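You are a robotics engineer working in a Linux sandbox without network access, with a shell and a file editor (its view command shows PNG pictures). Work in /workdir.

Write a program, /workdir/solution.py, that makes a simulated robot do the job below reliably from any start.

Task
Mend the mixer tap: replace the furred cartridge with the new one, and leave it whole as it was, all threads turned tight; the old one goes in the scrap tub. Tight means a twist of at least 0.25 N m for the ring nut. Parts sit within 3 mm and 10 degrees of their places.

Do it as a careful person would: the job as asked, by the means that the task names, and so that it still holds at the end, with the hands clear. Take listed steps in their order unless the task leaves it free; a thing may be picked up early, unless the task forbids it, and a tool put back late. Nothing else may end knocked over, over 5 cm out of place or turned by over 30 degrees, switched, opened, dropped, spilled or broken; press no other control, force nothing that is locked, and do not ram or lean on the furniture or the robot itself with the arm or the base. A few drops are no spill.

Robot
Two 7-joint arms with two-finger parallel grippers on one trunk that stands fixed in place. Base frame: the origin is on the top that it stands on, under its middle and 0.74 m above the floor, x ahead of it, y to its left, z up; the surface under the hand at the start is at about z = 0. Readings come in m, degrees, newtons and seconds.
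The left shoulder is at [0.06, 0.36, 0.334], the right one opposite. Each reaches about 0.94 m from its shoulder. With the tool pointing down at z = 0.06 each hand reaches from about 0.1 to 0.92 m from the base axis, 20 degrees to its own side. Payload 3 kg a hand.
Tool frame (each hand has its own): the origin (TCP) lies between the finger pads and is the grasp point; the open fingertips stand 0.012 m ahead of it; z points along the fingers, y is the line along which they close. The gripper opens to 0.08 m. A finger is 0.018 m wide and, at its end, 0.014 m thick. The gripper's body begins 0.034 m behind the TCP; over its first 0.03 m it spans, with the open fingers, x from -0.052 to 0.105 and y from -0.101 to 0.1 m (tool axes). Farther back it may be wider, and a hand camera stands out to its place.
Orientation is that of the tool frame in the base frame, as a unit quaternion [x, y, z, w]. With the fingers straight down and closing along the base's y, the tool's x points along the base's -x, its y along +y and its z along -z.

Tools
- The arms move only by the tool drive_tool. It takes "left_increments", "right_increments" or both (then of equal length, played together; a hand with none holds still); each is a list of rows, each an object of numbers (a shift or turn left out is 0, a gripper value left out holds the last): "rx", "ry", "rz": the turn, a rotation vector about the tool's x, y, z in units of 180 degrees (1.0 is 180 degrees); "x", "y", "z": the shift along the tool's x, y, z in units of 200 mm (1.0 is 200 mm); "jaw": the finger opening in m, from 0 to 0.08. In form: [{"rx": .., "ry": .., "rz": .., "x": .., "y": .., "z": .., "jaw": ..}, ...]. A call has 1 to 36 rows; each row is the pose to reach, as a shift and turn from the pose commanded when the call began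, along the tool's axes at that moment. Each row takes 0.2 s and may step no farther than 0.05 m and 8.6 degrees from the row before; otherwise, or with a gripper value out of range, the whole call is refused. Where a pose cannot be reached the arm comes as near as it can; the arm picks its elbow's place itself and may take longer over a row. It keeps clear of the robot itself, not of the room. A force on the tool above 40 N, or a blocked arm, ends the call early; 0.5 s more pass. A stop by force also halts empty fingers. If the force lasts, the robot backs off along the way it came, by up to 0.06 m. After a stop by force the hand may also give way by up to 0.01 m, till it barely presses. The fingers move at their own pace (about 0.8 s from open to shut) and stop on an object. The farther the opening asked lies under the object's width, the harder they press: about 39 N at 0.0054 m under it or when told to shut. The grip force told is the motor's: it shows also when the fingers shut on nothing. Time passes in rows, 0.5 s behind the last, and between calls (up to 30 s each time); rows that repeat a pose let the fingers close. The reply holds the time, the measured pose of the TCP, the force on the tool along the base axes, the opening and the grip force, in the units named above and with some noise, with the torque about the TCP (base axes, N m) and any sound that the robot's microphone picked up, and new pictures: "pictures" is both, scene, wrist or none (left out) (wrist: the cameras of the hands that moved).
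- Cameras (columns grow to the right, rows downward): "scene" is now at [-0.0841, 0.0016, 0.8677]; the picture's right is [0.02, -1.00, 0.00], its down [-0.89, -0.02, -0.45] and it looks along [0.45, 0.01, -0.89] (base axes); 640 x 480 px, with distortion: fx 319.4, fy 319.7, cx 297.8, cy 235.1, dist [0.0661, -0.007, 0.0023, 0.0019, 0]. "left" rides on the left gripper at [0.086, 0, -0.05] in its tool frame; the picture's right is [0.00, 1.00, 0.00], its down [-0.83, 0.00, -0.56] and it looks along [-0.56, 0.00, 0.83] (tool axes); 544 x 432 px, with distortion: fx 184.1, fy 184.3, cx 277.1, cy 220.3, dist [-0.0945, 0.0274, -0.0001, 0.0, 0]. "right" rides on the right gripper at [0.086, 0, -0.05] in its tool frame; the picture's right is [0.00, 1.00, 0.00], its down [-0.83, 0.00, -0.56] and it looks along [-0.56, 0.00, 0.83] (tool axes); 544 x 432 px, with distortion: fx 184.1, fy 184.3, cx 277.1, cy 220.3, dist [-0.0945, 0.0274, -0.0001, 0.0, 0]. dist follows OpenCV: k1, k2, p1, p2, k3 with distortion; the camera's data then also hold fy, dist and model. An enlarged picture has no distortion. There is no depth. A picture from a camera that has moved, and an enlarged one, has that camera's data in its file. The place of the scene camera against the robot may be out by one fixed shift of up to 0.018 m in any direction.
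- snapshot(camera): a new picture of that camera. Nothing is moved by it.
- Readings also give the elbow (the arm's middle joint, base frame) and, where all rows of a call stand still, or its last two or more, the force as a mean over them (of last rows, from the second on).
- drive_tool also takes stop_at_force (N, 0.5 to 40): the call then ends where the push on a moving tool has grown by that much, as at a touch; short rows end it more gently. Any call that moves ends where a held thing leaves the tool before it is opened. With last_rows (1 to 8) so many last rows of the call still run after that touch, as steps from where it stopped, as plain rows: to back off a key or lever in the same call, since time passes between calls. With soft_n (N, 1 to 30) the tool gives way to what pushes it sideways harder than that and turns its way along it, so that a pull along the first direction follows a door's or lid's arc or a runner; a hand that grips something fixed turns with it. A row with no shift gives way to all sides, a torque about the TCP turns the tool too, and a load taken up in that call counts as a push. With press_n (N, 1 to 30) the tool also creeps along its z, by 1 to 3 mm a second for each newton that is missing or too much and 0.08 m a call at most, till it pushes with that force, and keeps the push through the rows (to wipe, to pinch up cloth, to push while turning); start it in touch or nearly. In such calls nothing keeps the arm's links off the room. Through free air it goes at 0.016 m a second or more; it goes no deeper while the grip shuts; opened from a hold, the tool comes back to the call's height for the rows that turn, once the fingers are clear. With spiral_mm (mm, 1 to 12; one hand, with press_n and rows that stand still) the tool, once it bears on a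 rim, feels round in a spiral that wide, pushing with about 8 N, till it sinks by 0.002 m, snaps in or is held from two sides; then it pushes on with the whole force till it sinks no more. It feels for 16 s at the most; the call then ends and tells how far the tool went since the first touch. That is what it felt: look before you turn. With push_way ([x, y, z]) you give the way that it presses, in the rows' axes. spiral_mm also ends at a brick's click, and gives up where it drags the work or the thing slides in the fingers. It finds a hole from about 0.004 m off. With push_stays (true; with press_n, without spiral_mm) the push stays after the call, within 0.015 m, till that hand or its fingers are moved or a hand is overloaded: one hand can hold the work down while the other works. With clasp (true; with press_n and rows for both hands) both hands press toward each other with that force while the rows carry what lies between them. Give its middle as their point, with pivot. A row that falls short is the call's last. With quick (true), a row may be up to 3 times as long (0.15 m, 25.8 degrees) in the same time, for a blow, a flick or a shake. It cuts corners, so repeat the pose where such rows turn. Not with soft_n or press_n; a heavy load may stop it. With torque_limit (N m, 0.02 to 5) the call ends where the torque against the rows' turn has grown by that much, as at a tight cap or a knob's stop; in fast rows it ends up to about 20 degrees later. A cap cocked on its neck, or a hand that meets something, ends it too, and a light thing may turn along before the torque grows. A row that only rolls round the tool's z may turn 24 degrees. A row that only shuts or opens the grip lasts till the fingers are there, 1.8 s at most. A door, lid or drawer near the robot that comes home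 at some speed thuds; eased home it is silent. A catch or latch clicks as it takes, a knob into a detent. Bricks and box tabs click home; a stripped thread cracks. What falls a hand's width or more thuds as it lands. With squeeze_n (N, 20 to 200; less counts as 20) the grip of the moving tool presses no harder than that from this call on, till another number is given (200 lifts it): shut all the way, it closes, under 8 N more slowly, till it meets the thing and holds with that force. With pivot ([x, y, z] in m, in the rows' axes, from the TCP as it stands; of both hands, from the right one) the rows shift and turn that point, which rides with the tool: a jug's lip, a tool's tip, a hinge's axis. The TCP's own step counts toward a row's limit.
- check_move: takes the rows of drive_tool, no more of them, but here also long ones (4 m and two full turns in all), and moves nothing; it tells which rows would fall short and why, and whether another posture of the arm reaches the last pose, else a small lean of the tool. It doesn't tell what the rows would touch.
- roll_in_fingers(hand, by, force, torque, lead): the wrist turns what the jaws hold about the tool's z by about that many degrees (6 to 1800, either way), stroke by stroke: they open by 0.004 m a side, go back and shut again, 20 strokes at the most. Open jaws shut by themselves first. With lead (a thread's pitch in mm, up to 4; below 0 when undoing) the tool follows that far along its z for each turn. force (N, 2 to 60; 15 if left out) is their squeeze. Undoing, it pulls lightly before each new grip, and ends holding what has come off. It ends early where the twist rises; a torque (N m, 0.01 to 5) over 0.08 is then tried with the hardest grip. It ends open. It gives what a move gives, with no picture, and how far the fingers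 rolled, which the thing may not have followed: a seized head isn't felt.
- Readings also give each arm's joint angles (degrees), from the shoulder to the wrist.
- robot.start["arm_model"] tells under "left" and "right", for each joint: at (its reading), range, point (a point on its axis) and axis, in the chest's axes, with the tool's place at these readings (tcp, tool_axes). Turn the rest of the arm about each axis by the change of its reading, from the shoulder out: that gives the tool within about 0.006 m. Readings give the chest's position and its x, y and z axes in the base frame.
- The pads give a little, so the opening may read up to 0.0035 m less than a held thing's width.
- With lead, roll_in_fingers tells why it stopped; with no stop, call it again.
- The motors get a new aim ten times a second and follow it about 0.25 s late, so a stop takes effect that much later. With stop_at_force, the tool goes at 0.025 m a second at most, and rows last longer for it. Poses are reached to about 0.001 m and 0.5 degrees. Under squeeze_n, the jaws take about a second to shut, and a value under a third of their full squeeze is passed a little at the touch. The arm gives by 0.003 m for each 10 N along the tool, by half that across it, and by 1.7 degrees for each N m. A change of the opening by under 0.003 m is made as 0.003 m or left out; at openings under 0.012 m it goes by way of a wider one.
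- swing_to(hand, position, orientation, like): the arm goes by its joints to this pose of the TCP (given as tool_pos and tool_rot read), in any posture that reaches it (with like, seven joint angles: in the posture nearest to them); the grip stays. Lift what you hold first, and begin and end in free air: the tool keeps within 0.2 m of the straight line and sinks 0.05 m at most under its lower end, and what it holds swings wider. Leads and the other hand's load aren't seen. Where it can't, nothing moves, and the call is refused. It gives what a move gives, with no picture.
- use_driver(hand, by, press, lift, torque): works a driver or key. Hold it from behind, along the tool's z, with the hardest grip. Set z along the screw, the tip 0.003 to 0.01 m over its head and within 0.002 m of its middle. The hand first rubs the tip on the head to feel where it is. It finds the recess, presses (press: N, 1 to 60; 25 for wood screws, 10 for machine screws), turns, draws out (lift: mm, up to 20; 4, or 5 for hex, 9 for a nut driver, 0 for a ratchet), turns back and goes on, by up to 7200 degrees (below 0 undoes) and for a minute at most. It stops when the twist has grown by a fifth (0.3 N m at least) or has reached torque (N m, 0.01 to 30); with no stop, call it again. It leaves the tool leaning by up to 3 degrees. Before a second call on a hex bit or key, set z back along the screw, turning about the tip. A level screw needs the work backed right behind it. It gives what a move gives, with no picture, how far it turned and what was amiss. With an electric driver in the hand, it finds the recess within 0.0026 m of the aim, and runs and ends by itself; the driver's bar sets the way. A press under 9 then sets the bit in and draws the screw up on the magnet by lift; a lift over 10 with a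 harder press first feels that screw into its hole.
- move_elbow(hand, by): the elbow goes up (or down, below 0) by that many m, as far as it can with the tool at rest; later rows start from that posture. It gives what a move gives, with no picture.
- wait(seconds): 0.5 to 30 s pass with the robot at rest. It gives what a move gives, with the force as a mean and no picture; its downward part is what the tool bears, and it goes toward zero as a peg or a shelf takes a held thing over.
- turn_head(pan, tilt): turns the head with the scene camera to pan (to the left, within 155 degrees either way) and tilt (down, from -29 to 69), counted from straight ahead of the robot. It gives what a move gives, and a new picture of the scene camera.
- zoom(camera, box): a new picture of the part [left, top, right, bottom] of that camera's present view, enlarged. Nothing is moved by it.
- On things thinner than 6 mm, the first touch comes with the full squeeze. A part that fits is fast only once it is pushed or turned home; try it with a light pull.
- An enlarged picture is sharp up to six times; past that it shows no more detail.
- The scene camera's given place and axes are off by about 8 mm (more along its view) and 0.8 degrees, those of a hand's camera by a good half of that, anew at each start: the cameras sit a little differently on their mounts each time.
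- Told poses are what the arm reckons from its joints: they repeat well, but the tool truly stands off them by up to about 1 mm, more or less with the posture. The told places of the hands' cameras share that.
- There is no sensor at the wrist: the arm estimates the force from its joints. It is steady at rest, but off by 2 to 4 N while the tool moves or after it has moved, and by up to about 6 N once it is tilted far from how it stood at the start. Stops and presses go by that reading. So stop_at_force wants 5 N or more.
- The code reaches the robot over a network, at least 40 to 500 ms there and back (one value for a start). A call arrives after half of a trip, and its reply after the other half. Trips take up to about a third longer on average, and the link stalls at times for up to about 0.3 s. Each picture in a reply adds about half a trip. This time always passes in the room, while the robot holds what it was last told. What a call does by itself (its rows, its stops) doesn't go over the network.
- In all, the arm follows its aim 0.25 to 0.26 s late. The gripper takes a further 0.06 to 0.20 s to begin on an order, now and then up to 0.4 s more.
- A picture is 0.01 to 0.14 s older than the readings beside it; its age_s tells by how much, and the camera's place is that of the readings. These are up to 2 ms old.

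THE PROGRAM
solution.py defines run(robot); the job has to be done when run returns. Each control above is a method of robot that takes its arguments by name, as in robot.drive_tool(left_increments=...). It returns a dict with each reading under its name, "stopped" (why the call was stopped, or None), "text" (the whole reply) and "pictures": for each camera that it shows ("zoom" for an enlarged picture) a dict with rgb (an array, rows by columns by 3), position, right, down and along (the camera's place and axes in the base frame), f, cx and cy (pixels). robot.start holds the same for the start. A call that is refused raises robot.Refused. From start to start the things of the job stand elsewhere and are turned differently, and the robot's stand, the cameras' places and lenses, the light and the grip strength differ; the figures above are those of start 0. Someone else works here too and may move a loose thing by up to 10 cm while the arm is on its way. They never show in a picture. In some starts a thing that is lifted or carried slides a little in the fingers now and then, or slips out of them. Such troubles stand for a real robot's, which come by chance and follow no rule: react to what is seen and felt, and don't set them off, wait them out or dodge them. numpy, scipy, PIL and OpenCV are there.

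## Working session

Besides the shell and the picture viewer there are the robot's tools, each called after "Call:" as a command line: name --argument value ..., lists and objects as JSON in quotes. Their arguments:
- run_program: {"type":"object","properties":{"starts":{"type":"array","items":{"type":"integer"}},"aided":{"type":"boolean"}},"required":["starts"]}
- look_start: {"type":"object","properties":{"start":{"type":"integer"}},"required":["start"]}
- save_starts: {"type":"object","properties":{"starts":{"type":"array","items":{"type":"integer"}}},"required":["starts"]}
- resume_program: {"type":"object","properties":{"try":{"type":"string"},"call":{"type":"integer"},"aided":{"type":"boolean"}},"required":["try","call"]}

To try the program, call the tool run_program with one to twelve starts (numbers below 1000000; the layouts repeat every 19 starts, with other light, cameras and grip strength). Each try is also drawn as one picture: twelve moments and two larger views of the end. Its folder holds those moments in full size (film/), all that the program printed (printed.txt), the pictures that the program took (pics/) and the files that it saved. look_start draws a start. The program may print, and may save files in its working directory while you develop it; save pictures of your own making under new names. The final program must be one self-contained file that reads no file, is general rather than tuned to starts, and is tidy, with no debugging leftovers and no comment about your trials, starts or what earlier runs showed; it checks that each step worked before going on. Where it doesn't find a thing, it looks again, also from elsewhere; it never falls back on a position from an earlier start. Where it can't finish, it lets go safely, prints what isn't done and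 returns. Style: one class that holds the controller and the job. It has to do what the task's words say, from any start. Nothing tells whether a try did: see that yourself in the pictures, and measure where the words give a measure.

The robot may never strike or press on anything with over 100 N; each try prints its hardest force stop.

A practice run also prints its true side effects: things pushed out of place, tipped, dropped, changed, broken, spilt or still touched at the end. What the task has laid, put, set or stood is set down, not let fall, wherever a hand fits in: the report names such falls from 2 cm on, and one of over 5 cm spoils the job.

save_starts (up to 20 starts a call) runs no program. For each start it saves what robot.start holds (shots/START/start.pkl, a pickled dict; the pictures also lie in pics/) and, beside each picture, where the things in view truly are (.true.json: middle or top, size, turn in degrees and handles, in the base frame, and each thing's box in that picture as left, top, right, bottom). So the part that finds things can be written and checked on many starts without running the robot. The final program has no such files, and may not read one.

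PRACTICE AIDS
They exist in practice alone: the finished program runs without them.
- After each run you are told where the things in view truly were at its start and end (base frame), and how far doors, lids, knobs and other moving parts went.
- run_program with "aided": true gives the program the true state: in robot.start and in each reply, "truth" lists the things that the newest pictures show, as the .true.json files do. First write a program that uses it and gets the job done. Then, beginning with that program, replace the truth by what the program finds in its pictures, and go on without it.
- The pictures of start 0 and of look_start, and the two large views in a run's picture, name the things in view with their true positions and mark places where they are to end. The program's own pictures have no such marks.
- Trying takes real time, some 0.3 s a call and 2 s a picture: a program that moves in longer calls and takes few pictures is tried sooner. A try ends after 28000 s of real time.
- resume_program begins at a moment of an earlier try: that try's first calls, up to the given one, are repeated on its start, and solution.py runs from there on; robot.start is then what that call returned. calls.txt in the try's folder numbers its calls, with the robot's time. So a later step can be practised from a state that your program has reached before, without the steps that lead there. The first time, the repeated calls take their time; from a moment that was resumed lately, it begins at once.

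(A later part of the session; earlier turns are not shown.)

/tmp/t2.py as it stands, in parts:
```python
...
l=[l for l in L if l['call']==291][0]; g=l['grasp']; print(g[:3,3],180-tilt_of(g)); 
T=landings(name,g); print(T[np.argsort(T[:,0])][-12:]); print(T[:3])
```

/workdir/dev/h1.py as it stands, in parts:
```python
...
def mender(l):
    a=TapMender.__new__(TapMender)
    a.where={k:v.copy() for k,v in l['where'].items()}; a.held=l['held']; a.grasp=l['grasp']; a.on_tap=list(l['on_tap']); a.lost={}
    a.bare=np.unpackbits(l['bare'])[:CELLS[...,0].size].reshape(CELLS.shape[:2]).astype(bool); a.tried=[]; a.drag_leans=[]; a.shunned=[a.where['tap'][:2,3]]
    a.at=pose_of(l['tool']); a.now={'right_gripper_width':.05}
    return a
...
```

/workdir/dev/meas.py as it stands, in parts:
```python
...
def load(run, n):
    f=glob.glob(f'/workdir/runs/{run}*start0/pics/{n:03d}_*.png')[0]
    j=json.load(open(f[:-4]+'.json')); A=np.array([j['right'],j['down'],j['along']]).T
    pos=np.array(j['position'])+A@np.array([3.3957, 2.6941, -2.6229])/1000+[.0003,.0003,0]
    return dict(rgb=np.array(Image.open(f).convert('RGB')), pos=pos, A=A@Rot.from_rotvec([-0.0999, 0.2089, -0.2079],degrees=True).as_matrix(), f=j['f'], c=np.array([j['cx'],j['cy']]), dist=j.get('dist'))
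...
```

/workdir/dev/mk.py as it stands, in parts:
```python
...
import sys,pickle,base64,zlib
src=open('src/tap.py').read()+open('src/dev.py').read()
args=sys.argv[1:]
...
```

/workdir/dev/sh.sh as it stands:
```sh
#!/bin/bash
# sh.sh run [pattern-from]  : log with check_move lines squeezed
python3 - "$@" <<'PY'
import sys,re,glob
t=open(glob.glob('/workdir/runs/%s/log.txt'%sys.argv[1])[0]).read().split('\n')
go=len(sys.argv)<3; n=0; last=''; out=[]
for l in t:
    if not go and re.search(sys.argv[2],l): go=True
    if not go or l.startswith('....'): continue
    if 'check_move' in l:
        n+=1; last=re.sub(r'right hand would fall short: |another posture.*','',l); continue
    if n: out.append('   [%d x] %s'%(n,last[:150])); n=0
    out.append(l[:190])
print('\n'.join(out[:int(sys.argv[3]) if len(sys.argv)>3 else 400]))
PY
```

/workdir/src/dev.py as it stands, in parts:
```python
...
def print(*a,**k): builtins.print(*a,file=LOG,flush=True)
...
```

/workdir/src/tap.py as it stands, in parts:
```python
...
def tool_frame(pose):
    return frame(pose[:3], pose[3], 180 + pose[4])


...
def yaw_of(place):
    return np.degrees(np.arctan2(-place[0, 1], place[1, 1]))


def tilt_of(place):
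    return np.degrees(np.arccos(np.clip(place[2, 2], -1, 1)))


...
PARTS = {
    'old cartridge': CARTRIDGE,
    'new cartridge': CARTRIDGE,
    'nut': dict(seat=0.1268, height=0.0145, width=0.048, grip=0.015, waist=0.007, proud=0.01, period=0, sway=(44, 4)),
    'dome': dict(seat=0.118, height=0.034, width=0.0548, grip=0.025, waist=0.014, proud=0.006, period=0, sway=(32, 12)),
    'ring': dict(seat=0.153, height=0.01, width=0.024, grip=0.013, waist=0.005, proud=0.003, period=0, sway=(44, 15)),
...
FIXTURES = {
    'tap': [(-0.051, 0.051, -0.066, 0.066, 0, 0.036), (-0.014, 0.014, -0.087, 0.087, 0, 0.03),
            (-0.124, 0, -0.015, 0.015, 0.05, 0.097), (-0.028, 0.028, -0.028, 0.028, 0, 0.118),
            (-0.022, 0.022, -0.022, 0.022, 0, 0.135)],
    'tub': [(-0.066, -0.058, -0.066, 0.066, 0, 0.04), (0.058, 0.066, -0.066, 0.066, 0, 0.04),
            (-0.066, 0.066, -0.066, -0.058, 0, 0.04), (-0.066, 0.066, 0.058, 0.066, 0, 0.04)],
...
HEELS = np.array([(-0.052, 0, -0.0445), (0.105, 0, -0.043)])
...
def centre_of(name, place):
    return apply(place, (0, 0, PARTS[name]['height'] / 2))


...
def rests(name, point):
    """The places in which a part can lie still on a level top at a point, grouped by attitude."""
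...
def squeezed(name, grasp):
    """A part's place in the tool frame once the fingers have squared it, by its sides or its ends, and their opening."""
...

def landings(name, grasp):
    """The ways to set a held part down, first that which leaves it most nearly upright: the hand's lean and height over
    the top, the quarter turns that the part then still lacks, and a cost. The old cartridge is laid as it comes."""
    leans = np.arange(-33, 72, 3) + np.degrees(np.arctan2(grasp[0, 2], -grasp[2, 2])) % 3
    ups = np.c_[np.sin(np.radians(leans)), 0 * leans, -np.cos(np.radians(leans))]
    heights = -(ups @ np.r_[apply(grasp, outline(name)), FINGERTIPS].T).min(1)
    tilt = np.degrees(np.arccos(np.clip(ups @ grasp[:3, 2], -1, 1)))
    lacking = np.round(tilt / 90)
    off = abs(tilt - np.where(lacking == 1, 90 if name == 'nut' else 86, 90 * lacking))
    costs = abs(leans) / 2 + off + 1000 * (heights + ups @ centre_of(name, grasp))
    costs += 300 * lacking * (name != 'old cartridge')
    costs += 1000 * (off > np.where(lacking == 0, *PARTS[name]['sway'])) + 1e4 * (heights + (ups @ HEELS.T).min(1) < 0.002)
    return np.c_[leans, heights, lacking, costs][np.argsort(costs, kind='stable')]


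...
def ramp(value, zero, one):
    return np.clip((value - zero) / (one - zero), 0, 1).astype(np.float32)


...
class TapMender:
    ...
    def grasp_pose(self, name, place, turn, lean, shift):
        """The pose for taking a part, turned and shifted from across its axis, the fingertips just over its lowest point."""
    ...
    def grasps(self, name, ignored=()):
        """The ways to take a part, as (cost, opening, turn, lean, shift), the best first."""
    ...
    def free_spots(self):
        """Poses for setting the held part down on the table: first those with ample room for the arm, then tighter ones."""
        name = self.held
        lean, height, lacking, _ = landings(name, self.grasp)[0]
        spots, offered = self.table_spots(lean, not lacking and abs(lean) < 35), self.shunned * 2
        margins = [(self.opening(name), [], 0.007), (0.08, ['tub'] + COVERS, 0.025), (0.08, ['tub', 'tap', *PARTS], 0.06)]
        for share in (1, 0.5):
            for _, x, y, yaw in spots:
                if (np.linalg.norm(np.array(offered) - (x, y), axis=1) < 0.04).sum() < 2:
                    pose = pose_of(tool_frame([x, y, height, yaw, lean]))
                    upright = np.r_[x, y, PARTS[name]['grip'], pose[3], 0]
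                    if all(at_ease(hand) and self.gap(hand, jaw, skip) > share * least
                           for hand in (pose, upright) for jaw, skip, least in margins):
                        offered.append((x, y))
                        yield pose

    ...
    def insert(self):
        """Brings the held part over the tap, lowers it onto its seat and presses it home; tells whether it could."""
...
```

```bash
cd /workdir; python - <<'E'
p='src/tap.py'; s=open(p).read()
def rep(a,b):
    global s
    assert s.count(a)==1,(s.count(a),a)
    s=s.replace(a,b)
rep('''    costs = abs(leans) / 2 + off + 1000 * (heights + ups @ centre_of(name, grasp))
    costs += 300 * lacking * (name != 'old cartridge')
    costs += 1000 * (off > np.where(lacking == 0, *PARTS[name]['sway'])) + 1e4 * (heights + (ups @ HEELS.T).min(1) < 0.002)
''','''    spare = np.where(lacking == 0, *PARTS[name]['sway']) - off
    costs = abs(leans) / 2 + off + 1000 * (heights + ups @ centre_of(name, grasp))
    costs += 300 * lacking * (name != 'old cartridge') + 100 * ramp(spare, 5, 0) * (lacking == 0)
    costs += 1000 * (spare < 0) + 1e4 * (heights + (ups @ HEELS.T).min(1) < 0.002)
''')
open(p,'w').write(s)
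E
python /tmp/t2.py | head -12
cat > /tmp/t3.py <<'E'
import sys; sys.path.insert(0,'/workdir/dev')
from h1 import *
L=load('053_start244')
l=[l for l in L if l['call']==274][0]
old={}; exec(open('/workdir/src/tap_v4c.py').read(),old)
for name in PARTS:
  for gi,group in enumerate(rests(name,np.array([.42,-.25,0]))):
    for P in group[::max(1,len(group)//4)][:4]:
        a=mender(l); a.held=None; a.where={k:v for k,v in a.where.items() if k in FIXTURES and k!='tub'}; a.on_tap=[]; a.where[name]=P
        b=old['TapMender'].__new__(old['TapMender']); b.__dict__=a.__dict__
        out=[]
        for m,ld in ((a,landings),(b,old['landings'])):
            G=m.grasps(name)
            if not G: out.append('none'); continue
            o=G[0]; pose=m.grasp_pose(name,P,*o[2:]); g,_=squeezed(name,np.linalg.inv(tool_frame(pose))@P); r=ld(name,g)[0]
            out.append('cost %4.0f turn %4.0f lean %3.0f sh %.3f -> land %3.0f lack %d'%(o[0],o[2],o[3],o[4],r[0],r[2]))
        if out[0][10:]!=out[1][10:] or out[0][:10]!=out[1][:10]: print(name,'tilt %.0f yaw %.0f'%(tilt_of(P),yaw_of(P)),'|',out[0],'| old',out[1],flush=True)
E
time python /tmp/t3.py
```

```text
[ 118.837    0.039 -180.     -30.       0.   ] [  0.5189  -0.2302   0.0159   0.1225 -30.    ] [-0.0027  0.      0.0113] 
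 [[51.      0.0145  0.     47.7255]
 [48.      0.0147  0.     48.9626]
 [45.      0.0148  0.     50.1642]]
[133.682   0.039   0.     45.      0.   ] [  0.5189  -0.2302   0.0158 180.1225  45.    ] [-0.0003  0.      0.0116] 
 [[-27.       0.0148   0.      43.6825]
 [-24.       0.0146   0.      64.6132]
 [-21.       0.0144   0.     125.512 ]]
[ 158.837    0.023 -180.     -30.       0.   ] [  0.5189  -0.2302   0.0159   0.1225 -30.    ] [-0.0027  0.      0.0113] 
 [[51.      0.0145  0.     47.7255]
 [48.      0.0147  0.     48.9626]
 [45.      0.0148  0.     50.1642]]
new cartridge tilt 90 yaw 90 | cost  353 turn    0 lean   0 sh 0.000 -> land   0 lack 1 | old cost  308 turn    0 lean  45 sh 0.006 -> land -33 lack 0
dome tilt 90 yaw -0 | cost  101 turn -180 lean -15 sh 0.000 -> land  57 lack 0 | old cost   89 turn -180 lean   0 sh 0.000 -> land  60 lack 0
dome tilt 90 yaw 180 | cost  101 turn -180 lean -15 sh 0.000 -> land  57 lack 0 | old cost   89 turn -180 lean   0 sh 0.000 -> land  60 lack 0
dome tilt 90 yaw -90 | cost  101 turn -180 lean -15 sh 0.000 -> land  57 lack 0 | old cost   89 turn -180 lean   0 sh 0.000 -> land  60 lack 0
adapter tilt 90 yaw -0 | cost  108 turn -180 lean -30 sh 0.000 -> land  51 lack 0 | old cost   91 turn -180 lean -15 sh 0.000 -> land  51 lack 0
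adapter tilt 90 yaw 180 | cost  171 turn -180 lean -15 sh 0.000 -> land  51 lack 0 | old cost   91 turn -180 lean -15 sh 0.000 -> land  51 lack 0
adapter tilt 90 yaw -90 | cost  108 turn -180 lean -30 sh 0.000 -> land  51 lack 0 | old cost   91 turn -180 lean -15 sh 0.000 -> land  51 lack 0
real	0m49.051s
user	0m49.191s
sys	0m0.044s
```

```bash
cd /workdir; python - <<'E'
p='src/tap.py'; s=open(p).read()
def rep(a,b):
    global s
    assert s.count(a)==1,(s.count(a),a)
    s=s.replace(a,b)
rep('''    spare = np.where(lacking == 0, *PARTS[name]['sway']) - off
    costs = abs(leans) / 2 + off + 1000 * (heights + ups @ centre_of(name, grasp))
    costs += 300 * lacking * (name != 'old cartridge') + 100 * ramp(spare, 5, 0) * (lacking == 0)
    costs += 1000 * (spare < 0) + 1e4 * (heights + (ups @ HEELS.T).min(1) < 0.002)
''','''    costs = abs(leans) / 2 + off + 1000 * (heights + ups @ centre_of(name, grasp))
    costs += 300 * lacking * (name != 'old cartridge')
    costs += 1000 * (off > np.where(lacking == 0, PARTS[name]['sway'][0] + slack, PARTS[name]['sway'][1]))
    costs += 1e4 * (heights + (ups @ HEELS.T).min(1) < 0.002)
''')
rep('''def landings(name, grasp):
    """The ways to set a held part down, first that which leaves it most nearly upright: the hand's lean and height over
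    the top, the quarter turns that the part then still lacks, and a cost. The old cartridge is laid as it comes."""
''','''def landings(name, grasp, slack=0):
    """The ways to set a held part down, first that which leaves it most nearly upright: the hand's lean and height over
    the top, the quarter turns that the part then still lacks, and a cost. The old cartridge is laid as it comes.
    The slack is added to the sway off its foot, for a grasp that has come out a little worse than planned."""
''')
rep('''        lean, height, lacking, _ = landings(name, self.grasp)[0]
''','''        lean, height, lacking, _ = landings(name, self.grasp, slack=3)[0]
''')
open(p,'w').write(s)
E
sed -i 's/T=landings(name,g)/T=landings(name,g,3)/' /tmp/t2.py; python /tmp/t2.py | tail -3; awk 'length>125{print FILENAME": "FNR": "length}' src/tap.py
dev/sh.sh 050_start235 "#26[0-9] " 40 | cut -c1-200; python dev/mk2.py 050_start235 273
```

```text
[[ 48.2954   0.0147   0.      63.235 ]
 [ -8.7046   0.0151   1.     314.5291]
 [-11.7046   0.0147   1.     314.6418]]
 394.7 #264   inspect old cartridge [ 0.307  -0.0801  0.    ] [0.78 0.8 ] q 0.80 at [ 0.2717 -0.0543  0.0174] yaw 141.3 tilt 90.1 | err [-0.2  0.1 -0.2] yaw 0 tilt 90
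 394.7 #264   LOSE old cartridge ['pick']
 400.2 #268   inspect old cartridge [ 0.3025 -0.079   0.    ] [] q 0.78 at [ 0.272  -0.0543  0.0175] yaw 141.4 tilt 90.1 | err [ 0.   0.1 -0.2] yaw 0 tilt 90
 400.2 #268   options old cartridge 0 []
 400.2 #268   grasp old cartridge NO PLAN
 400.2 #268   DRAG old cartridge 0 []
 400.2 #268   dragged False [ 0.3846 -0.0518  0.1566 19.2074  0.    ]
 400.2 #268   options old cartridge 0 []
 400.2 #268   grasp old cartridge NO PLAN
Trying again: the fingers cannot get at the old cartridge.
 405.9 #269   LOSE old cartridge ['pick']
 408.2 #273   inspect old cartridge [ 0.3028 -0.079   0.    ] [] q 0.79 at [ 0.2718 -0.0541  0.0175] yaw 141.5 tilt 90.1 | err [-0.2  0.2 -0.2] yaw 0 tilt 90
 408.2 #273   options old cartridge 0 []
 408.2 #273   grasp old cartridge NO PLAN
 408.2 #273   DRAG old cartridge 0 []
 408.2 #273   dragged False [ 0.3849 -0.0519  0.1566 19.1708  0.    ]
 408.2 #273   options old cartridge 0 []
 408.2 #273   grasp old cartridge NO PLAN
Trying again: the fingers cannot get at the old cartridge.
 413.5 #274   LOSE old cartridge ['pick']
 415.8 #278   inspect old cartridge [ 0.3026 -0.0789  0.    ] [] q 0.79 at [ 0.2717 -0.0543  0.0175] yaw 141.5 tilt 90.1 | err [-0.2  0.1 -0.2] yaw 1 tilt 90
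 415.8 #278   options old cartridge 0 []
 415.8 #278   grasp old cartridge NO PLAN
 415.8 #278   DRAG old cartridge 0 []
 415.8 #278   dragged False [ 0.3847 -0.0516  0.1566 19.2122  0.    ]
 415.8 #278   options old cartridge 0 []
 415.8 #278   grasp old cartridge NO PLAN
Trying again: the fingers cannot get at the old cartridge.
 422.1 #279   LOSE old cartridge ['pick']
 424.4 #283   inspect old cartridge [ 0.3026 -0.079   0.    ] [] q 0.79 at [ 0.2718 -0.0541  0.0175] yaw 141.5 tilt 90.1 | err [-0.1  0.3 -0.2] yaw 0 tilt 90
 424.4 #283   options old cartridge 0 []
 424.4 #283   grasp old cartridge NO PLAN
 424.4 #283   DRAG old cartridge 0 []
 424.4 #283   dragged False [ 0.3847 -0.0517  0.1566 19.2032  0.    ]
 424.4 #283   options old cartridge 0 []
 424.4 #283   grasp old cartridge NO PLAN
Trying again: the fingers cannot get at the old cartridge.
 431.1 #284   LOSE old cartridge ['pick']
 433.3 #288   inspect old cartridge [ 0.3026 -0.0788  0.    ] [] q 0.79 at [ 0.2717 -0.0542  0.0175] yaw 141.5 tilt 90.2 | err [-0.2  0.2 -0.2] yaw 1 tilt 90
 433.3 #288   options old cartridge 0 []
resume 050_start235 at call 273 ('scrap', 'old cartridge') None ['old cartridge']
```

Call:
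resume_program --try "050_start235" --call 273 --aided true

```text
start 235: the program ran to its end; ended at 658 s after 161 calls; force stops 0; side effects: none; picture: runs/054_start235/film.png
truly, at the start (base frame, m): new cartridge middle [0.221, 0.084, 0.04], turned 17.0 degrees; dome cover middle [0.355, 0.2, 0.135], turned -90.0 degrees; mixer handle middle [0.318, 0.2, 0.174], turned -90.0 degrees; scrap tub top [0.267, -0.169, 0.004], turned -107.0 degrees; leaflet middle [0.613, 0.213, 0.133], turned -103.0 degrees
truly, at the end (base frame, m): new cartridge middle [0.221, 0.084, 0.04], turned 17.0 degrees; hot stop ring middle [0.4, -0.081, 0.005], turned -90.0 degrees; stem adapter middle [0.476, -0.097, 0.008], turned -30.0 degrees; ring nut middle [0.536, -0.171, 0.007], turned -131.0 degrees; dome cover middle [0.43, -0.171, 0.017], turned -90.0 degrees; mixer handle middle [0.438, -0.275, 0.018], turned -90.0 degrees; furred cartridge middle [0.262, -0.168, 0.021], turned -18.0 degrees; scrap tub top [0.267, -0.169, 0.004], turned -107.0 degrees; scrap tub middle [0.267, -0.169, 0.02], turned -107.0 degrees
DONE
```

```bash
cd /workdir; cp src/tap_v3.py solution.py; dev/sh.sh 054_start235 . 90 | cut -c1-200; dev/sh.sh 050_start246 "#64[0-9] " 14 | cut -c1-200;  dev/sh.sh 050_start229 "#57[0-9] " 40 | cut -c1-200
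```

```text
 408.4 #274 STEP scrap old cartridge
 411.8 #282   sift old cartridge [[0.31, -0.09], [0.355, -0.15], [0.355, 0.105], [0.58, -0.48]] [0.43 0.43 0.12 0.34 0.35 0.32 0.18 0.24] -> [([0.307, -0.083, 0.0], 0), ([0.305, 0.11, 0.017]
 429.6 #290   inspect old cartridge [ 0.3068 -0.0832  0.    ] [0.77 0.78] q 0.78 at [ 0.272  -0.0544  0.0174] yaw 141.3 tilt 90.0 | err [ 0.1  0.  -0.2] yaw 0 tilt 90
 429.6 #290   LOSE old cartridge ['pick']
 434.8 #294   inspect old cartridge [ 0.3028 -0.0791  0.    ] [] q 0.80 at [ 0.2719 -0.0539  0.0174] yaw 141.2 tilt 90.0 | err [-0.   0.4 -0.2] yaw 0 tilt 90
 434.8 #294   neighbours old cartridge ['handle', 'ring', 'dome']
 434.8 #294   options old cartridge 0 []
 434.8 #294   grasp old cartridge NO PLAN
 434.8 #294   DRAG old cartridge 70 [ 0.3027 -0.0787  0.0174] [(-0.078, array([ 0.3027, -0.0787,  0.0468, 75.    , -0.    ]), array([-0.052,  0.03 ,  0.   ]), 0.0)]
 451.6 #299       drive_tool stopped in row 23 : force z 0.0465 F [-1.8, -0.8, -0.1] w 0.0
 451.6 #299   LOSE old cartridge ['pick']
 457.8 #302   dragged True [ 0.2508 -0.0479  0.0863 75.0463 -0.0909]
 461.1 #309   sift old cartridge [[0.245, -0.05], [0.47, 0.045], [0.475, 0.075]] [0.61 0.49 0.07 0.07 0.08 0.13] -> [([0.219, -0.026, 0.017], 90)]
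 476.4 #317   inspect old cartridge [ 0.2495 -0.0508  0.    ] [0.64 0.68] q 0.75 at [ 0.2183 -0.0262  0.0174] yaw 141.3 tilt 90.0 | err [ 0.3 -0.8  0.9] yaw 0 tilt 90
 476.4 #317   neighbours old cartridge ['handle', 'new cartridge', 'ring']
 476.4 #317   options old cartridge 2 [[830.72, 0.061, 150.0, 0.0, 0.0], [848.132, 0.077, 150.0, 0.0, 0.0]]
 476.4 #318   grasp old cartridge [  0.0611 150.       0.       0.    ] [  0.2581  -0.058    0.0747 111.3035  -0.    ]
 486.2 #321   look old cartridge q 0.72 at [ 0.2182 -0.0261  0.0171] yaw 141.4 tilt 90.0 | err [ 0.3 -0.7  0.5] yaw 0 tilt 90
Trying again: the fingers did not close on the old cartridge.
 498.7 #329   LOSE old cartridge ['pick']
 506.6 #337   inspect old cartridge [ 0.249  -0.0508  0.    ] [0.64 0.7 ] q 0.77 at [ 0.2229 -0.0235  0.0173] yaw 141.3 tilt 89.9 | err [0.  0.  0.7] yaw 0 tilt 90
 506.6 #337   neighbours old cartridge ['handle', 'new cartridge', 'ring']
 506.6 #337   IN THE WAY ['handle'] of old cartridge
 506.6 #337   LOSE handle ['pick', 'pick']
 522.7 #345   inspect handle [ 0.3552 -0.0049  0.    ] [0.82 0.75] q 0.75 at [ 0.3635 -0.0054  0.    ] yaw -9.3 tilt 0.0 | err [ 0.5 -0.5 -0. ] yaw 1 tilt 0
 522.7 #345   options handle 246 [[53.912, 0.07, 0.0, 15.0, 0.0], [68.757, 0.07, 15.0, 15.0, 0.0], [73.009, 0.07, -15.0, 15.0, 0.0]]
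 522.7 #346   grasp handle [ 0.07  0.   15.    0.  ] [ 0.3635 -0.0054  0.075  -9.2752 15.    ]
 536.2 #349   look handle q 0.76 at [ 0.3635 -0.0053 -0.0004] yaw -9.6 tilt 0.0 | err [ 0.5 -0.2 -0.4] yaw 0 tilt 0
 544.7 #355   hold handle q 0.82 seen-grasp [ 0.8  0.  -0.4] pitch 14.4  err [ 0.4 -0.5 -0.4] yaw 0 tilt 0
 553.7 #362   hold handle q 0.79 seen-grasp [ 0.9  0.  -0.4] pitch 14.3  err [ 0.6 -0.3 -0.5] yaw 1 tilt 0
 559.1 #364       drive_tool stopped in row 9 : force z 0.0195 F [-0.9, -0.2, -0.5] w 0.046
 559.1 #364   descend True over -0.5 side [0.6 0. ] [ 0.475  -0.275   0.02    0.9941 14.9961]
 562.5 #367   look handle q 0.77 at [ 0.4753 -0.2752  0.    ] yaw -0.5 tilt 0.0 | err [ 0.8  0.1 -0. ] yaw -1 tilt 0
 562.5 #367   LOSE old cartridge ['pick']
 567.0 #371   inspect old cartridge [ 0.2537 -0.0481  0.    ] [] q 0.66 at [ 0.2223 -0.0235  0.0173] yaw 141.2 tilt 89.9 | err [-0.5 -0.1  0.8] yaw 0 tilt 90
 567.0 #371   neighbours old cartridge ['new cartridge', 'ring']
 567.0 #371   options old cartridge 13 [[614.658, 0.055, 165.0, 30.0, 0.006], [714.498, 0.061, 150.0, 15.0, 0.0], [779.662, 0.08, 150.0, 0.0, 0.006]]
 567.0 #372   grasp old cartridge [  0.0549 165.      30.       0.006 ] [  0.2586  -0.0505   0.0748 126.4002  30.    ]
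 577.1 #375   look old cartridge q 0.68 at [ 0.2223 -0.023   0.0158] yaw 141.2 tilt 89.9 | err [-0.6  0.4 -0.8] yaw 0 tilt 90
Trying again: the fingers did not close on the old cartridge.
 589.2 #383   LOSE old cartridge ['pick']
 596.9 #391   inspect old cartridge [ 0.2532 -0.0477  0.    ] [0.73 0.74] q 0.74 at [ 0.2244 -0.0212  0.0175] yaw 143.9 tilt 90.1 | err [ 0.6  0.6 -0.3] yaw -0 tilt 90
 596.9 #391   options old cartridge 25 [[390.6, 0.043, -180.0, 45.0, 0.0], [528.826, 0.033, -180.0, 15.0, -0.006], [583.609, 0.053, 165.0, 15.0, 0.006]]
 596.9 #392   grasp old cartridge [   0.0427 -180.       45.        0.    ] [  0.2655  -0.0513   0.0748 143.7332  45.    ]
 604.7 #395   look old cartridge q 0.74 at [ 0.2242 -0.0212  0.0173] yaw 144.0 tilt 90.1 | err [ 0.5  0.6 -0.5] yaw -0 tilt 90
 612.6 #400       drive_tool stopped in row 12 : force z 0.0204 F [-2.7, 1.6, 2.6] w 0.0428
 613.8 #401       drive_tool stopped in row 2 : force z 0.0207 F [-2.3, 1.7, 2.3] w 0.0428
 613.8 #401   descend False over 0.5 side [-0.3  0.4] [  0.2654  -0.0513   0.0202 143.8171  45.    ]
Trying again: the fingers met something over the old cartridge.
 616.7 #403   LOSE old cartridge ['pick']
 624.8 #411   inspect old cartridge [ 0.2561 -0.0445  0.    ] [0.57 0.75] q 0.75 at [ 0.2239 -0.022   0.0171] yaw 143.4 tilt 89.6 | err [ 1.2 -0.1  0.6] yaw -1 tilt 90
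 624.8 #411   neighbours old cartridge ['new cartridge', 'ring']
 624.8 #411   options old cartridge 18 [[613.756, 0.033, -180.0, 15.0, -0.006], [614.574, 0.043, -180.0, 30.0, 0.006], [655.876, 0.053, 165.0, 15.0, 0.006]]
 624.8 #412   grasp old cartridge [   0.033 -180.      15.      -0.006] [  0.2699  -0.0556   0.0745 143.8665  15.    ]
 634.3 #415   look old cartridge q 0.78 at [ 0.2238 -0.022   0.0173] yaw 143.4 tilt 89.6 | err [ 1.2 -0.1  0.8] yaw -1 tilt 90
 641.0 #420   hold old cartridge q 0.69 seen-grasp [-1.1 -0.   0.3] pitch 105.2  err [ 1.1 -0.2  0.8] yaw -0 tilt 90
 648.2 #427   hold old cartridge q 0.74 seen-grasp [-1.2  0.  -0.5] pitch 106.1  err [-0.3 -0.6  1.6] yaw 1 tilt 78
 653.8 #430   descend True over -2.0 side [ 0.2 -0.2] [ 0.2581 -0.185   0.0327 73.2824 26.6629]
 657.1 #434   look old cartridge q 0.73 at [ 0.2743 -0.1324  0.0189] yaw 59.7 tilt 78.2 | err [-0.  -1.3  5.2] yaw -12 tilt 90
DONE
real 222 s cpu 74 s

 993.6 #640   inspect ring [0.3419 0.0369 0.    ] [] q 0.95 at [0.3419 0.0365 0.    ] yaw -0.0 tilt 0.0 | err [-0.1 -0.5  0. ] yaw -46 tilt 0
 993.6 #640   options ring 0 []
 993.6 #640   grasp ring NO PLAN
 993.6 #640   DRAG ring 0 []
 993.6 #640   dragged False [  0.2856  -0.0266   0.1404 234.618    0.    ]
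 993.6 #640   options ring 0 []
 993.6 #640   grasp ring NO PLAN
Trying again: the fingers cannot get at the ring.
 999.2 #641   LOSE ring ['pick']
1001.5 #645   inspect ring [0.3419 0.0365 0.    ] [] q 0.94 at [0.3421 0.0367 0.    ] yaw -0.0 tilt 0.0 | err [ 0.1 -0.3  0. ] yaw -46 tilt 0
1001.5 #645   options ring 0 []
1001.5 #645   grasp ring NO PLAN
1001.5 #645   DRAG ring 0 []
1001.5 #645   dragged False [  0.2856  -0.027    0.1404 234.5851   0.    ]
1076.4 #571   look dome q 0.63 at [ 0.264  -0.0661  0.0335] yaw 0.0 tilt 180.0
1085.3 #576   hold dome q 0.74 seen-grasp [-0.1  0.3  0.6] pitch 147.4  err [-0.1  0.9 -0.5] yaw 94 tilt 180
   [2 x] 1089.5 #582       check_move row 33 (row 33: joint 2, 5 at its end (1 is at the shoulder); short by 0.035 m and 1.0 degrees; 
1101.4 #584   POSTURE False drive_tool [-9.5, 25.4, -5.9, 135.0, -162.2, 39.5, -3.7] ['park', 'set_down']
1102.8 #586   hold dome q 0.67 seen-grasp [-0.5 -0.  -0.1] pitch 149.5  err [ 0.9  1.1 -0.6] yaw 2 tilt 90
1102.8 #586   SLID 1.1 [ 0.6 -0.4 -1.3] [ 0.  -2.1 -0. ]
   [1 x] 1102.8 #588       check_move row 2, 3, 4, 5, 6, 7, 8 (row 2: joint 5 at its end (1 is at the shoulder); short by 0.01 m and 6.0 degrees; 
1119.9 #591   POSTURE True drive_tool [77.5, -93.8, -114.1, 129.5, -163.7, 31.7, -112.4] ['park', 'set_down']
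1124.5 #595   hold dome q 0.74 seen-grasp [-1.1  0.4  1.1] pitch 149.9  err [0.7 0.4 0.9] yaw 11 tilt 91
1127.5 #596       drive_tool right hand out of reach, approached as far as the arm can: row 6 (row 6: joint 2, 5 at its end (1 is at the shoulder); short by 0.007 m and 1.0 degrees) z 0.0486
Trying again: the arm was stopped on its way: out of reach.
   [1 x] 1129.3 #599       check_move row 4 (row 4: joint 2, 5 at its end (1 is at the shoulder); short by 0.022 m and 1.0 degrees; 
1139.7 #601   POSTURE False drive_tool [76.0, -69.1, -92.2, 150.0, -124.3, 44.7, -111.7] ['park', 'set_down']
1142.2 #602   POSTURE True drive_tool [78.3, -91.1, -114.0, 129.6, -163.9, 30.9, -109.7] ['park', 'set_down']
1146.1 #606   hold dome q 0.73 seen-grasp [-1.1  0.4  1.1] pitch 149.8  err [-0.1  0.9  0.6] yaw 12 tilt 91
1149.1 #607       drive_tool right hand out of reach, approached as far as the arm can: row 6 (row 6: joint 2, 5 at its end (1 is at the shoulder); short by 0.007 m and 1.0 degrees) z 0.0483
Trying again: the arm was stopped on its way: out of reach.
   [1 x] 1150.9 #610       check_move row 4 (row 4: joint 2, 5 at its end (1 is at the shoulder); short by 0.024 m and 1.0 degrees; 
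1161.2 #612   POSTURE False drive_tool [75.8, -69.3, -92.1, 150.2, -124.2, 44.9, -112.0] ['park', 'set_down']
1164.1 #613   POSTURE True drive_tool [77.9, -91.7, -113.9, 129.6, -163.7, 31.2, -110.3] ['park', 'set_down']
1167.9 #617   hold dome q 0.73 seen-grasp [-1.   0.5  1.1] pitch 149.8  err [-0.2  1.3  0.5] yaw 11 tilt 91
1171.0 #618       drive_tool right hand out of reach, approached as far as the arm can: row 6 (row 6: joint 2, 5 at its end (1 is at the shoulder); short by 0.007 m and 1.0 degrees) z 0.0487
Trying again: the arm was stopped on its way: out of reach.
   [1 x] 1172.7 #621       check_move row 4 (row 4: joint 2, 5 at its end (1 is at the shoulder); short by 0.024 m and 1.0 degrees; 
1183.0 #623   POSTURE False drive_tool [75.9, -71.8, -92.1, 150.5, -124.6, 47.1, -113.0] ['park', 'set_down']
1185.6 #624   POSTURE True drive_tool [77.4, -93.0, -114.0, 129.9, -163.7, 31.8, -111.9] ['park', 'set_down']
1189.5 #628   hold dome q 0.74 seen-grasp [-1.   0.5  1.1] pitch 149.8  err [-0.2  0.4  0.7] yaw 11 tilt 91
1192.5 #629       drive_tool right hand out of reach, approached as far as the arm can: row 6 (row 6: joint 2, 5 at its end (1 is at the shoulder); short by 0.007 m and 1.0 degrees) z 0.0494
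Trying again: the arm was stopped on its way: out of reach.
   [1 x] 1194.3 #632       check_move row 4 (row 4: joint 2, 5 at its end (1 is at the shoulder); short by 0.024 m and 1.0 degrees; 
1204.7 #634   POSTURE False drive_tool [75.6, -69.2, -92.3, 150.3, -125.1, 44.8, -111.0] ['park', 'set_down']
1208.0 #635   POSTURE True drive_tool [77.8, -92.3, -114.0, 129.8, -163.8, 31.3, -110.8] ['park', 'set_down']
1212.6 #639   hold dome q 0.72 seen-grasp [-0.9  0.5  1.1] pitch 149.8  err [-0.2  1.   0.5] yaw 12 tilt 91
1215.6 #640       drive_tool right hand out of reach, approached as far as the arm can: row 6 (row 6: joint 2, 5 at its end (1 is at the shoulder); short by 0.007 m and 1.0 degrees) z 0.0487
Trying again: the arm was stopped on its way: out of reach.
   [1 x] 1217.4 #643       check_move row 4 (row 4: joint 2, 5 at its end (1 is at the shoulder); short by 0.024 m and 1.0 degrees; 
1227.7 #645   POSTURE False drive_tool [75.8, -69.4, -92.2, 150.1, -124.1, 44.8, -112.2] ['park', 'set_down']
1230.2 #646   POSTURE True drive_tool [77.9, -92.0, -114.1, 129.5, -164.2, 31.0, -110.6] ['park', 'set_down']
1234.1 #650   hold dome q 0.73 seen-grasp [-1.   0.4  1.2] pitch 149.7  err [-0.2  0.8  0.5] yaw 11 tilt 91
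1237.2 #651       drive_tool right hand out of reach, approached as far as the arm can: row 6 (row 6: joint 2, 5 at its end (1 is at the shoulder); short by 0.007 m and 1.0 degrees) z 0.0495
```

```bash
cd /workdir; python dev/mk2.py 050_start229 595
```

```text
resume 050_start229 at call 595 ('put_on', 'dome') dome []
```

Call:
resume_program --try "050_start229" --call 595 --aided true

```text
start 229: the program ran to its end; ended at 1400 s after 139 calls; force stops 1, the hardest at 40 N; side effects: none; picture: runs/055_start229/film.png
truly, at the start (base frame, m): new cartridge middle [0.273, -0.073, 0.04], turned 28.0 degrees; dome cover middle [0.355, 0.05, 0.135], turned -90.0 degrees; mixer handle middle [0.318, 0.05, 0.174], turned -90.0 degrees; scrap tub top [0.308, -0.241, 0.004], turned 26.0 degrees
truly, at the end (base frame, m): new cartridge middle [0.354, 0.051, 0.135], turned -91.0 degrees; hot stop ring middle [0.445, -0.412, 0.005], turned -90.0 degrees; ring nut middle [0.355, 0.05, 0.134], turned -102.0 degrees; dome cover middle [0.355, 0.05, 0.135], turned -130.0 degrees; mixer handle middle [0.335, 0.248, 0.018], turned -90.0 degrees; furred cartridge middle [0.314, -0.258, 0.023], turned 110.0 degrees; scrap tub top [0.312, -0.262, 0.004], turned 18.0 degrees; leaflet middle [0.567, -0.037, 0.133], turned -96.0 degrees; scrap tub middle [0.312, -0.262, 0.02], turned 18.0 degrees
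DONE
```

```bash
cd /workdir; cp src/tap_v3.py solution.py; dev/sh.sh 055_start229 . 60 | cut -c1-190; python dev/mk2.py 050_start246 645
```

```text
1124.9 #596   POSTURE True snapshot [77.1, -93.4, -114.0, 129.8, -163.4, 31.4, -112.4] []
1124.9 #596 STEP put_on dome
1143.5 #603   POSTURE False swing_to [67.5, -8.6, -12.6, 124.0, -2.1, 64.5, 56.3] []
1143.5 #603   UNWOUND [77.1, -93.4, -114.0, 129.8, -163.4, 31.4, -112.4] [67.5, -8.6, -12.6, 124.0, -2.1, 64.5, 56.3]
   [1 x] 1143.5 #605       check_move row 27 (row 27: joint 2, 5 at its end (1 is at the shoulder); short by 0.024 m and 1.0 degrees; 
1159.0 #608   POSTURE True drive_tool [77.1, -93.5, -114.2, 129.9, -164.2, 31.7, -111.9] ['park', 'set_down']
1162.8 #612   hold dome q 0.74 seen-grasp [-1.1  0.4  1.1] pitch 149.8  err [-0.2  1.   0.8] yaw 11 tilt 91
1162.8 #612   SLID 0.7 [-0.5  0.4  0.8] [-0.   1.8  0. ]
1165.9 #613       drive_tool right hand out of reach, approached as far as the arm can: row 6 (row 6: joint 2, 5 at its end (1 is at the shoulder); short by 0.007 m and 1.0 degrees) z 0.0484
Trying again: the arm was stopped on its way: out of reach.
   [1 x] 1167.7 #615       check_move row 3 (row 3: joint 2, 5 at its end (1 is at the shoulder); short by 0.026 m and 8.0 degrees; 
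1186.0 #620   POSTURE False swing_to [67.0, -8.3, -12.0, 123.9, -2.1, 64.2, 56.8] []
1186.0 #620   UNWOUND [75.2, -98.0, -114.3, 129.9, -163.6, 32.6, -117.2] [67.0, -8.3, -12.0, 123.9, -2.1, 64.2, 56.8]
1200.0 #627   hold dome q 0.67 seen-grasp [-0.5 -0.   0.4] pitch 149.6  err [0.4 0.8 0.1] yaw -0 tilt 89
1206.2 #629       drive_tool stopped in row 9 : force z 0.0274 F [3.8, 0.7, 2.8] w 0.0554
1206.2 #629   descend True over 0.8 side [0.4 1. ] [  0.58    -0.53     0.0266 150.      59.7643]
1210.1 #631   LOSE dome ['park']
1227.5 #643   inspect dome [ 0.5824 -0.5301  0.    ] [0.58 0.54 0.54] q 0.61 at [ 0.5757 -0.5093  0.0279] yaw -29.9 tilt 90.0 | err [ 1.5  1.3 -0.1] yaw 0 tilt 90
1240.0 #644   LOSE dome ['pick']
1248.5 #652   inspect dome [ 0.5905 -0.5177  0.    ] [0.44 0.56 0.56] q 0.62 at [ 0.5758 -0.509   0.0279] yaw -29.9 tilt 90.0 | err [ 1.5  1.5 -0.1] yaw 0 tilt 90
1248.5 #652   options dome 329 [[88.622, 0.08, -180.0, 0.0, 0.0], [101.259, 0.08, -180.0, -15.0, 0.0], [128.622, 0.064, -180.0, 0.0, 0.0]]
1248.5 #653   grasp dome [   0.0798 -180.        0.        0.    ] [  0.5879  -0.516    0.0958 150.1344  -0.    ]
1264.3 #656   look dome q 0.59 at [ 0.5757 -0.5092  0.028 ] yaw -29.9 tilt 90.0 | err [1.5 1.3 0. ] yaw 0 tilt 90
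1280.1 #666   hold dome q 0.73 seen-grasp [-0.1  0.1  0.7] pitch 89.8  err [0.8 1.  1. ] yaw 0 tilt 90
1294.9 #676   hold dome q 0.74 seen-grasp [-0.2  0.1  0.6] pitch 90.0  err [1.1 1.4 0.1] yaw 10 tilt 30
1301.3 #678       drive_tool stopped in row 9 : force z 0.0259 F [1.2, 1.5, 1.2] w 0.0545
1301.3 #678   descend True over -0.0 side [ 0.5 -0.3] [  0.55    -0.53     0.0259 150.      60.1706]
1305.5 #680   LOSE dome ['park']
1322.8 #692   inspect dome [ 0.5515 -0.5309  0.    ] [0.66 0.7 ] q 0.70 at [ 0.5522 -0.5316  0.    ] yaw -0.0 tilt 0.0 | err [1.2 0.4 0. ] yaw 41 tilt 0
1325.5 #693   LOSE dome ['pick']
1334.0 #701   inspect dome [ 0.5522 -0.5316  0.    ] [0.65 0.69] q 0.69 at [ 0.5524 -0.5317  0.    ] yaw -0.0 tilt 0.0 | err [1.4 0.3 0. ] yaw 41 tilt 0
1334.0 #701   options dome 438 [[17.0, 0.08, 0.0, 0.0, 0.0], [22.0, 0.08, -15.0, 0.0, 0.0], [22.0, 0.08, 15.0, 0.0, 0.0]]
1334.0 #702   grasp dome [0.0798 0.     0.     0.    ] [ 0.5524 -0.5317  0.074  -0.     -0.    ]
1344.2 #705   look dome q 0.68 at [ 0.5522 -0.5316 -0.0005] yaw -0.0 tilt 0.0 | err [ 1.2  0.4 -0.5] yaw 41 tilt 0
1354.2 #711   hold dome q 0.79 seen-grasp [ 0.3  0.2 -0.7] pitch 0.0  err [ 1.2  1.2 -0.5] yaw 41 tilt 0
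1367.2 #718   hold dome q 0.68 seen-grasp [ 0.3  0.3 -0.7] pitch 0.1  err [ 0.1  0.8 -0.4] yaw 41 tilt 0
1381.2 #723       drive_tool stopped in row 32 : force z 0.1446 F [0.8, -2.6, 1.1] w 0.0547
1381.2 #723   descend True over 0.9 side [0.5 0.4] [ 0.3547  0.051   0.1437 -0.172  -0.0005]
1385.4 #724       drive_tool heard: snap | stopped in row 16 : force z 0.1402 F [0.8, -2.3, 0.7] w 0.0546
1385.4 #724   pressed by 4.4 of 0.9 [0.8, -2.3, 0.7]
1398.9 #734   on tap? dome q 0.59 at [0.3548 0.0511 0.1181] yaw -0.4 tilt 0.0 | err [-0.2  1.1  0.1] yaw 40 tilt 0
1398.9 #734   SEATED dome [0.2 0.1 0.1]
DONE
real 243 s cpu 32 s

resume 050_start246 at call 645 ('put_on', 'ring') None ['ring']
```

Call:
resume_program --try "050_start246" --call 645 --aided true

```text
start 246: the program ran to its end; ended at 1100 s after 70 calls; force stops 1, the hardest at 40 N; side effects: none; picture: runs/056_start246/film.png
truly, at the start (base frame, m): new cartridge middle [0.257, -0.077, 0.04], turned -175.0 degrees; dome cover middle [0.255, 0.1, 0.135], turned -90.0 degrees; mixer handle middle [0.218, 0.1, 0.174], turned -90.0 degrees; scrap tub top [0.131, -0.062, 0.004], turned -3.0 degrees; leaflet middle [0.455, 0.048, 0.133], turned -90.0 degrees
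truly, at the end (base frame, m): new cartridge middle [0.253, 0.1, 0.134], turned -90.0 degrees; hot stop ring middle [0.256, 0.1, 0.158], turned -44.0 degrees; stem adapter middle [0.43, -0.335, 0.008], turned -90.0 degrees; ring nut middle [0.255, 0.1, 0.134], turned -82.0 degrees; dome cover middle [0.255, 0.1, 0.135], turned -97.0 degrees; mixer handle middle [0.352, -0.308, 0.018], turned -30.0 degrees; furred cartridge middle [0.128, -0.061, 0.044], turned -12.0 degrees; scrap tub top [0.127, -0.062, 0.004], turned -1.0 degrees; leaflet middle [0.455, 0.048, 0.133], turned -90.0 degrees; scrap tub middle [0.127, -0.062, 0.02], turned -1.0 degrees
DONE
```

```bash
cd /workdir; cp src/tap.py solution.py; cp src/tap.py src/tap_v5.py; python - <<'E'
import ast,re,collections
s=open('solution.py').read(); t=ast.parse(s)
defs=[n.name for n in ast.walk(t) if isinstance(n,(ast.FunctionDef,ast.ClassDef))]
for n in t.body:
    if isinstance(n,ast.Assign):
        for x in n.targets: defs+=[y.id for y in ast.walk(x) if isinstance(y,ast.Name)]
    if isinstance(n,(ast.Import,ast.ImportFrom)): defs+=[a.asname or a.name for a in n.names]
used=collections.Counter([n.id for n in ast.walk(t) if isinstance(n,ast.Name) and isinstance(n.ctx,ast.Load)]+[n.attr for n in ast.walk(t) if isinstance(n,ast.Attribute) and isinstance(n.ctx,ast.Load)])
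print('unused',[d for d in defs if not used[d]])
print('attrs never read',{n.attr for n in ast.walk(t) if isinstance(n,ast.Attribute) and isinstance(n.ctx,ast.Store) and not used[n.attr]})
for f in ast.walk(t):
    if isinstance(f,ast.FunctionDef):
        st={n.id for n in ast.walk(f) if isinstance(n,ast.Name) and isinstance(n.ctx,ast.Store)}|{a.arg for a in f.args.args}
        ld={n.id for n in ast.walk(f) if isinstance(n,ast.Name) and isinstance(n.ctx,ast.Load)}
        if st-ld-{'_','self'}: print(f.name,st-ld-{'_','self'})
print(max(map(len,s.split('\n'))),len(s.split('\n')), re.findall(r'truth|open\(|pickle|import os|start \d',s))
E
```

```text
unused ['run', '__init__']
attrs never read set()
125 1712 []
```

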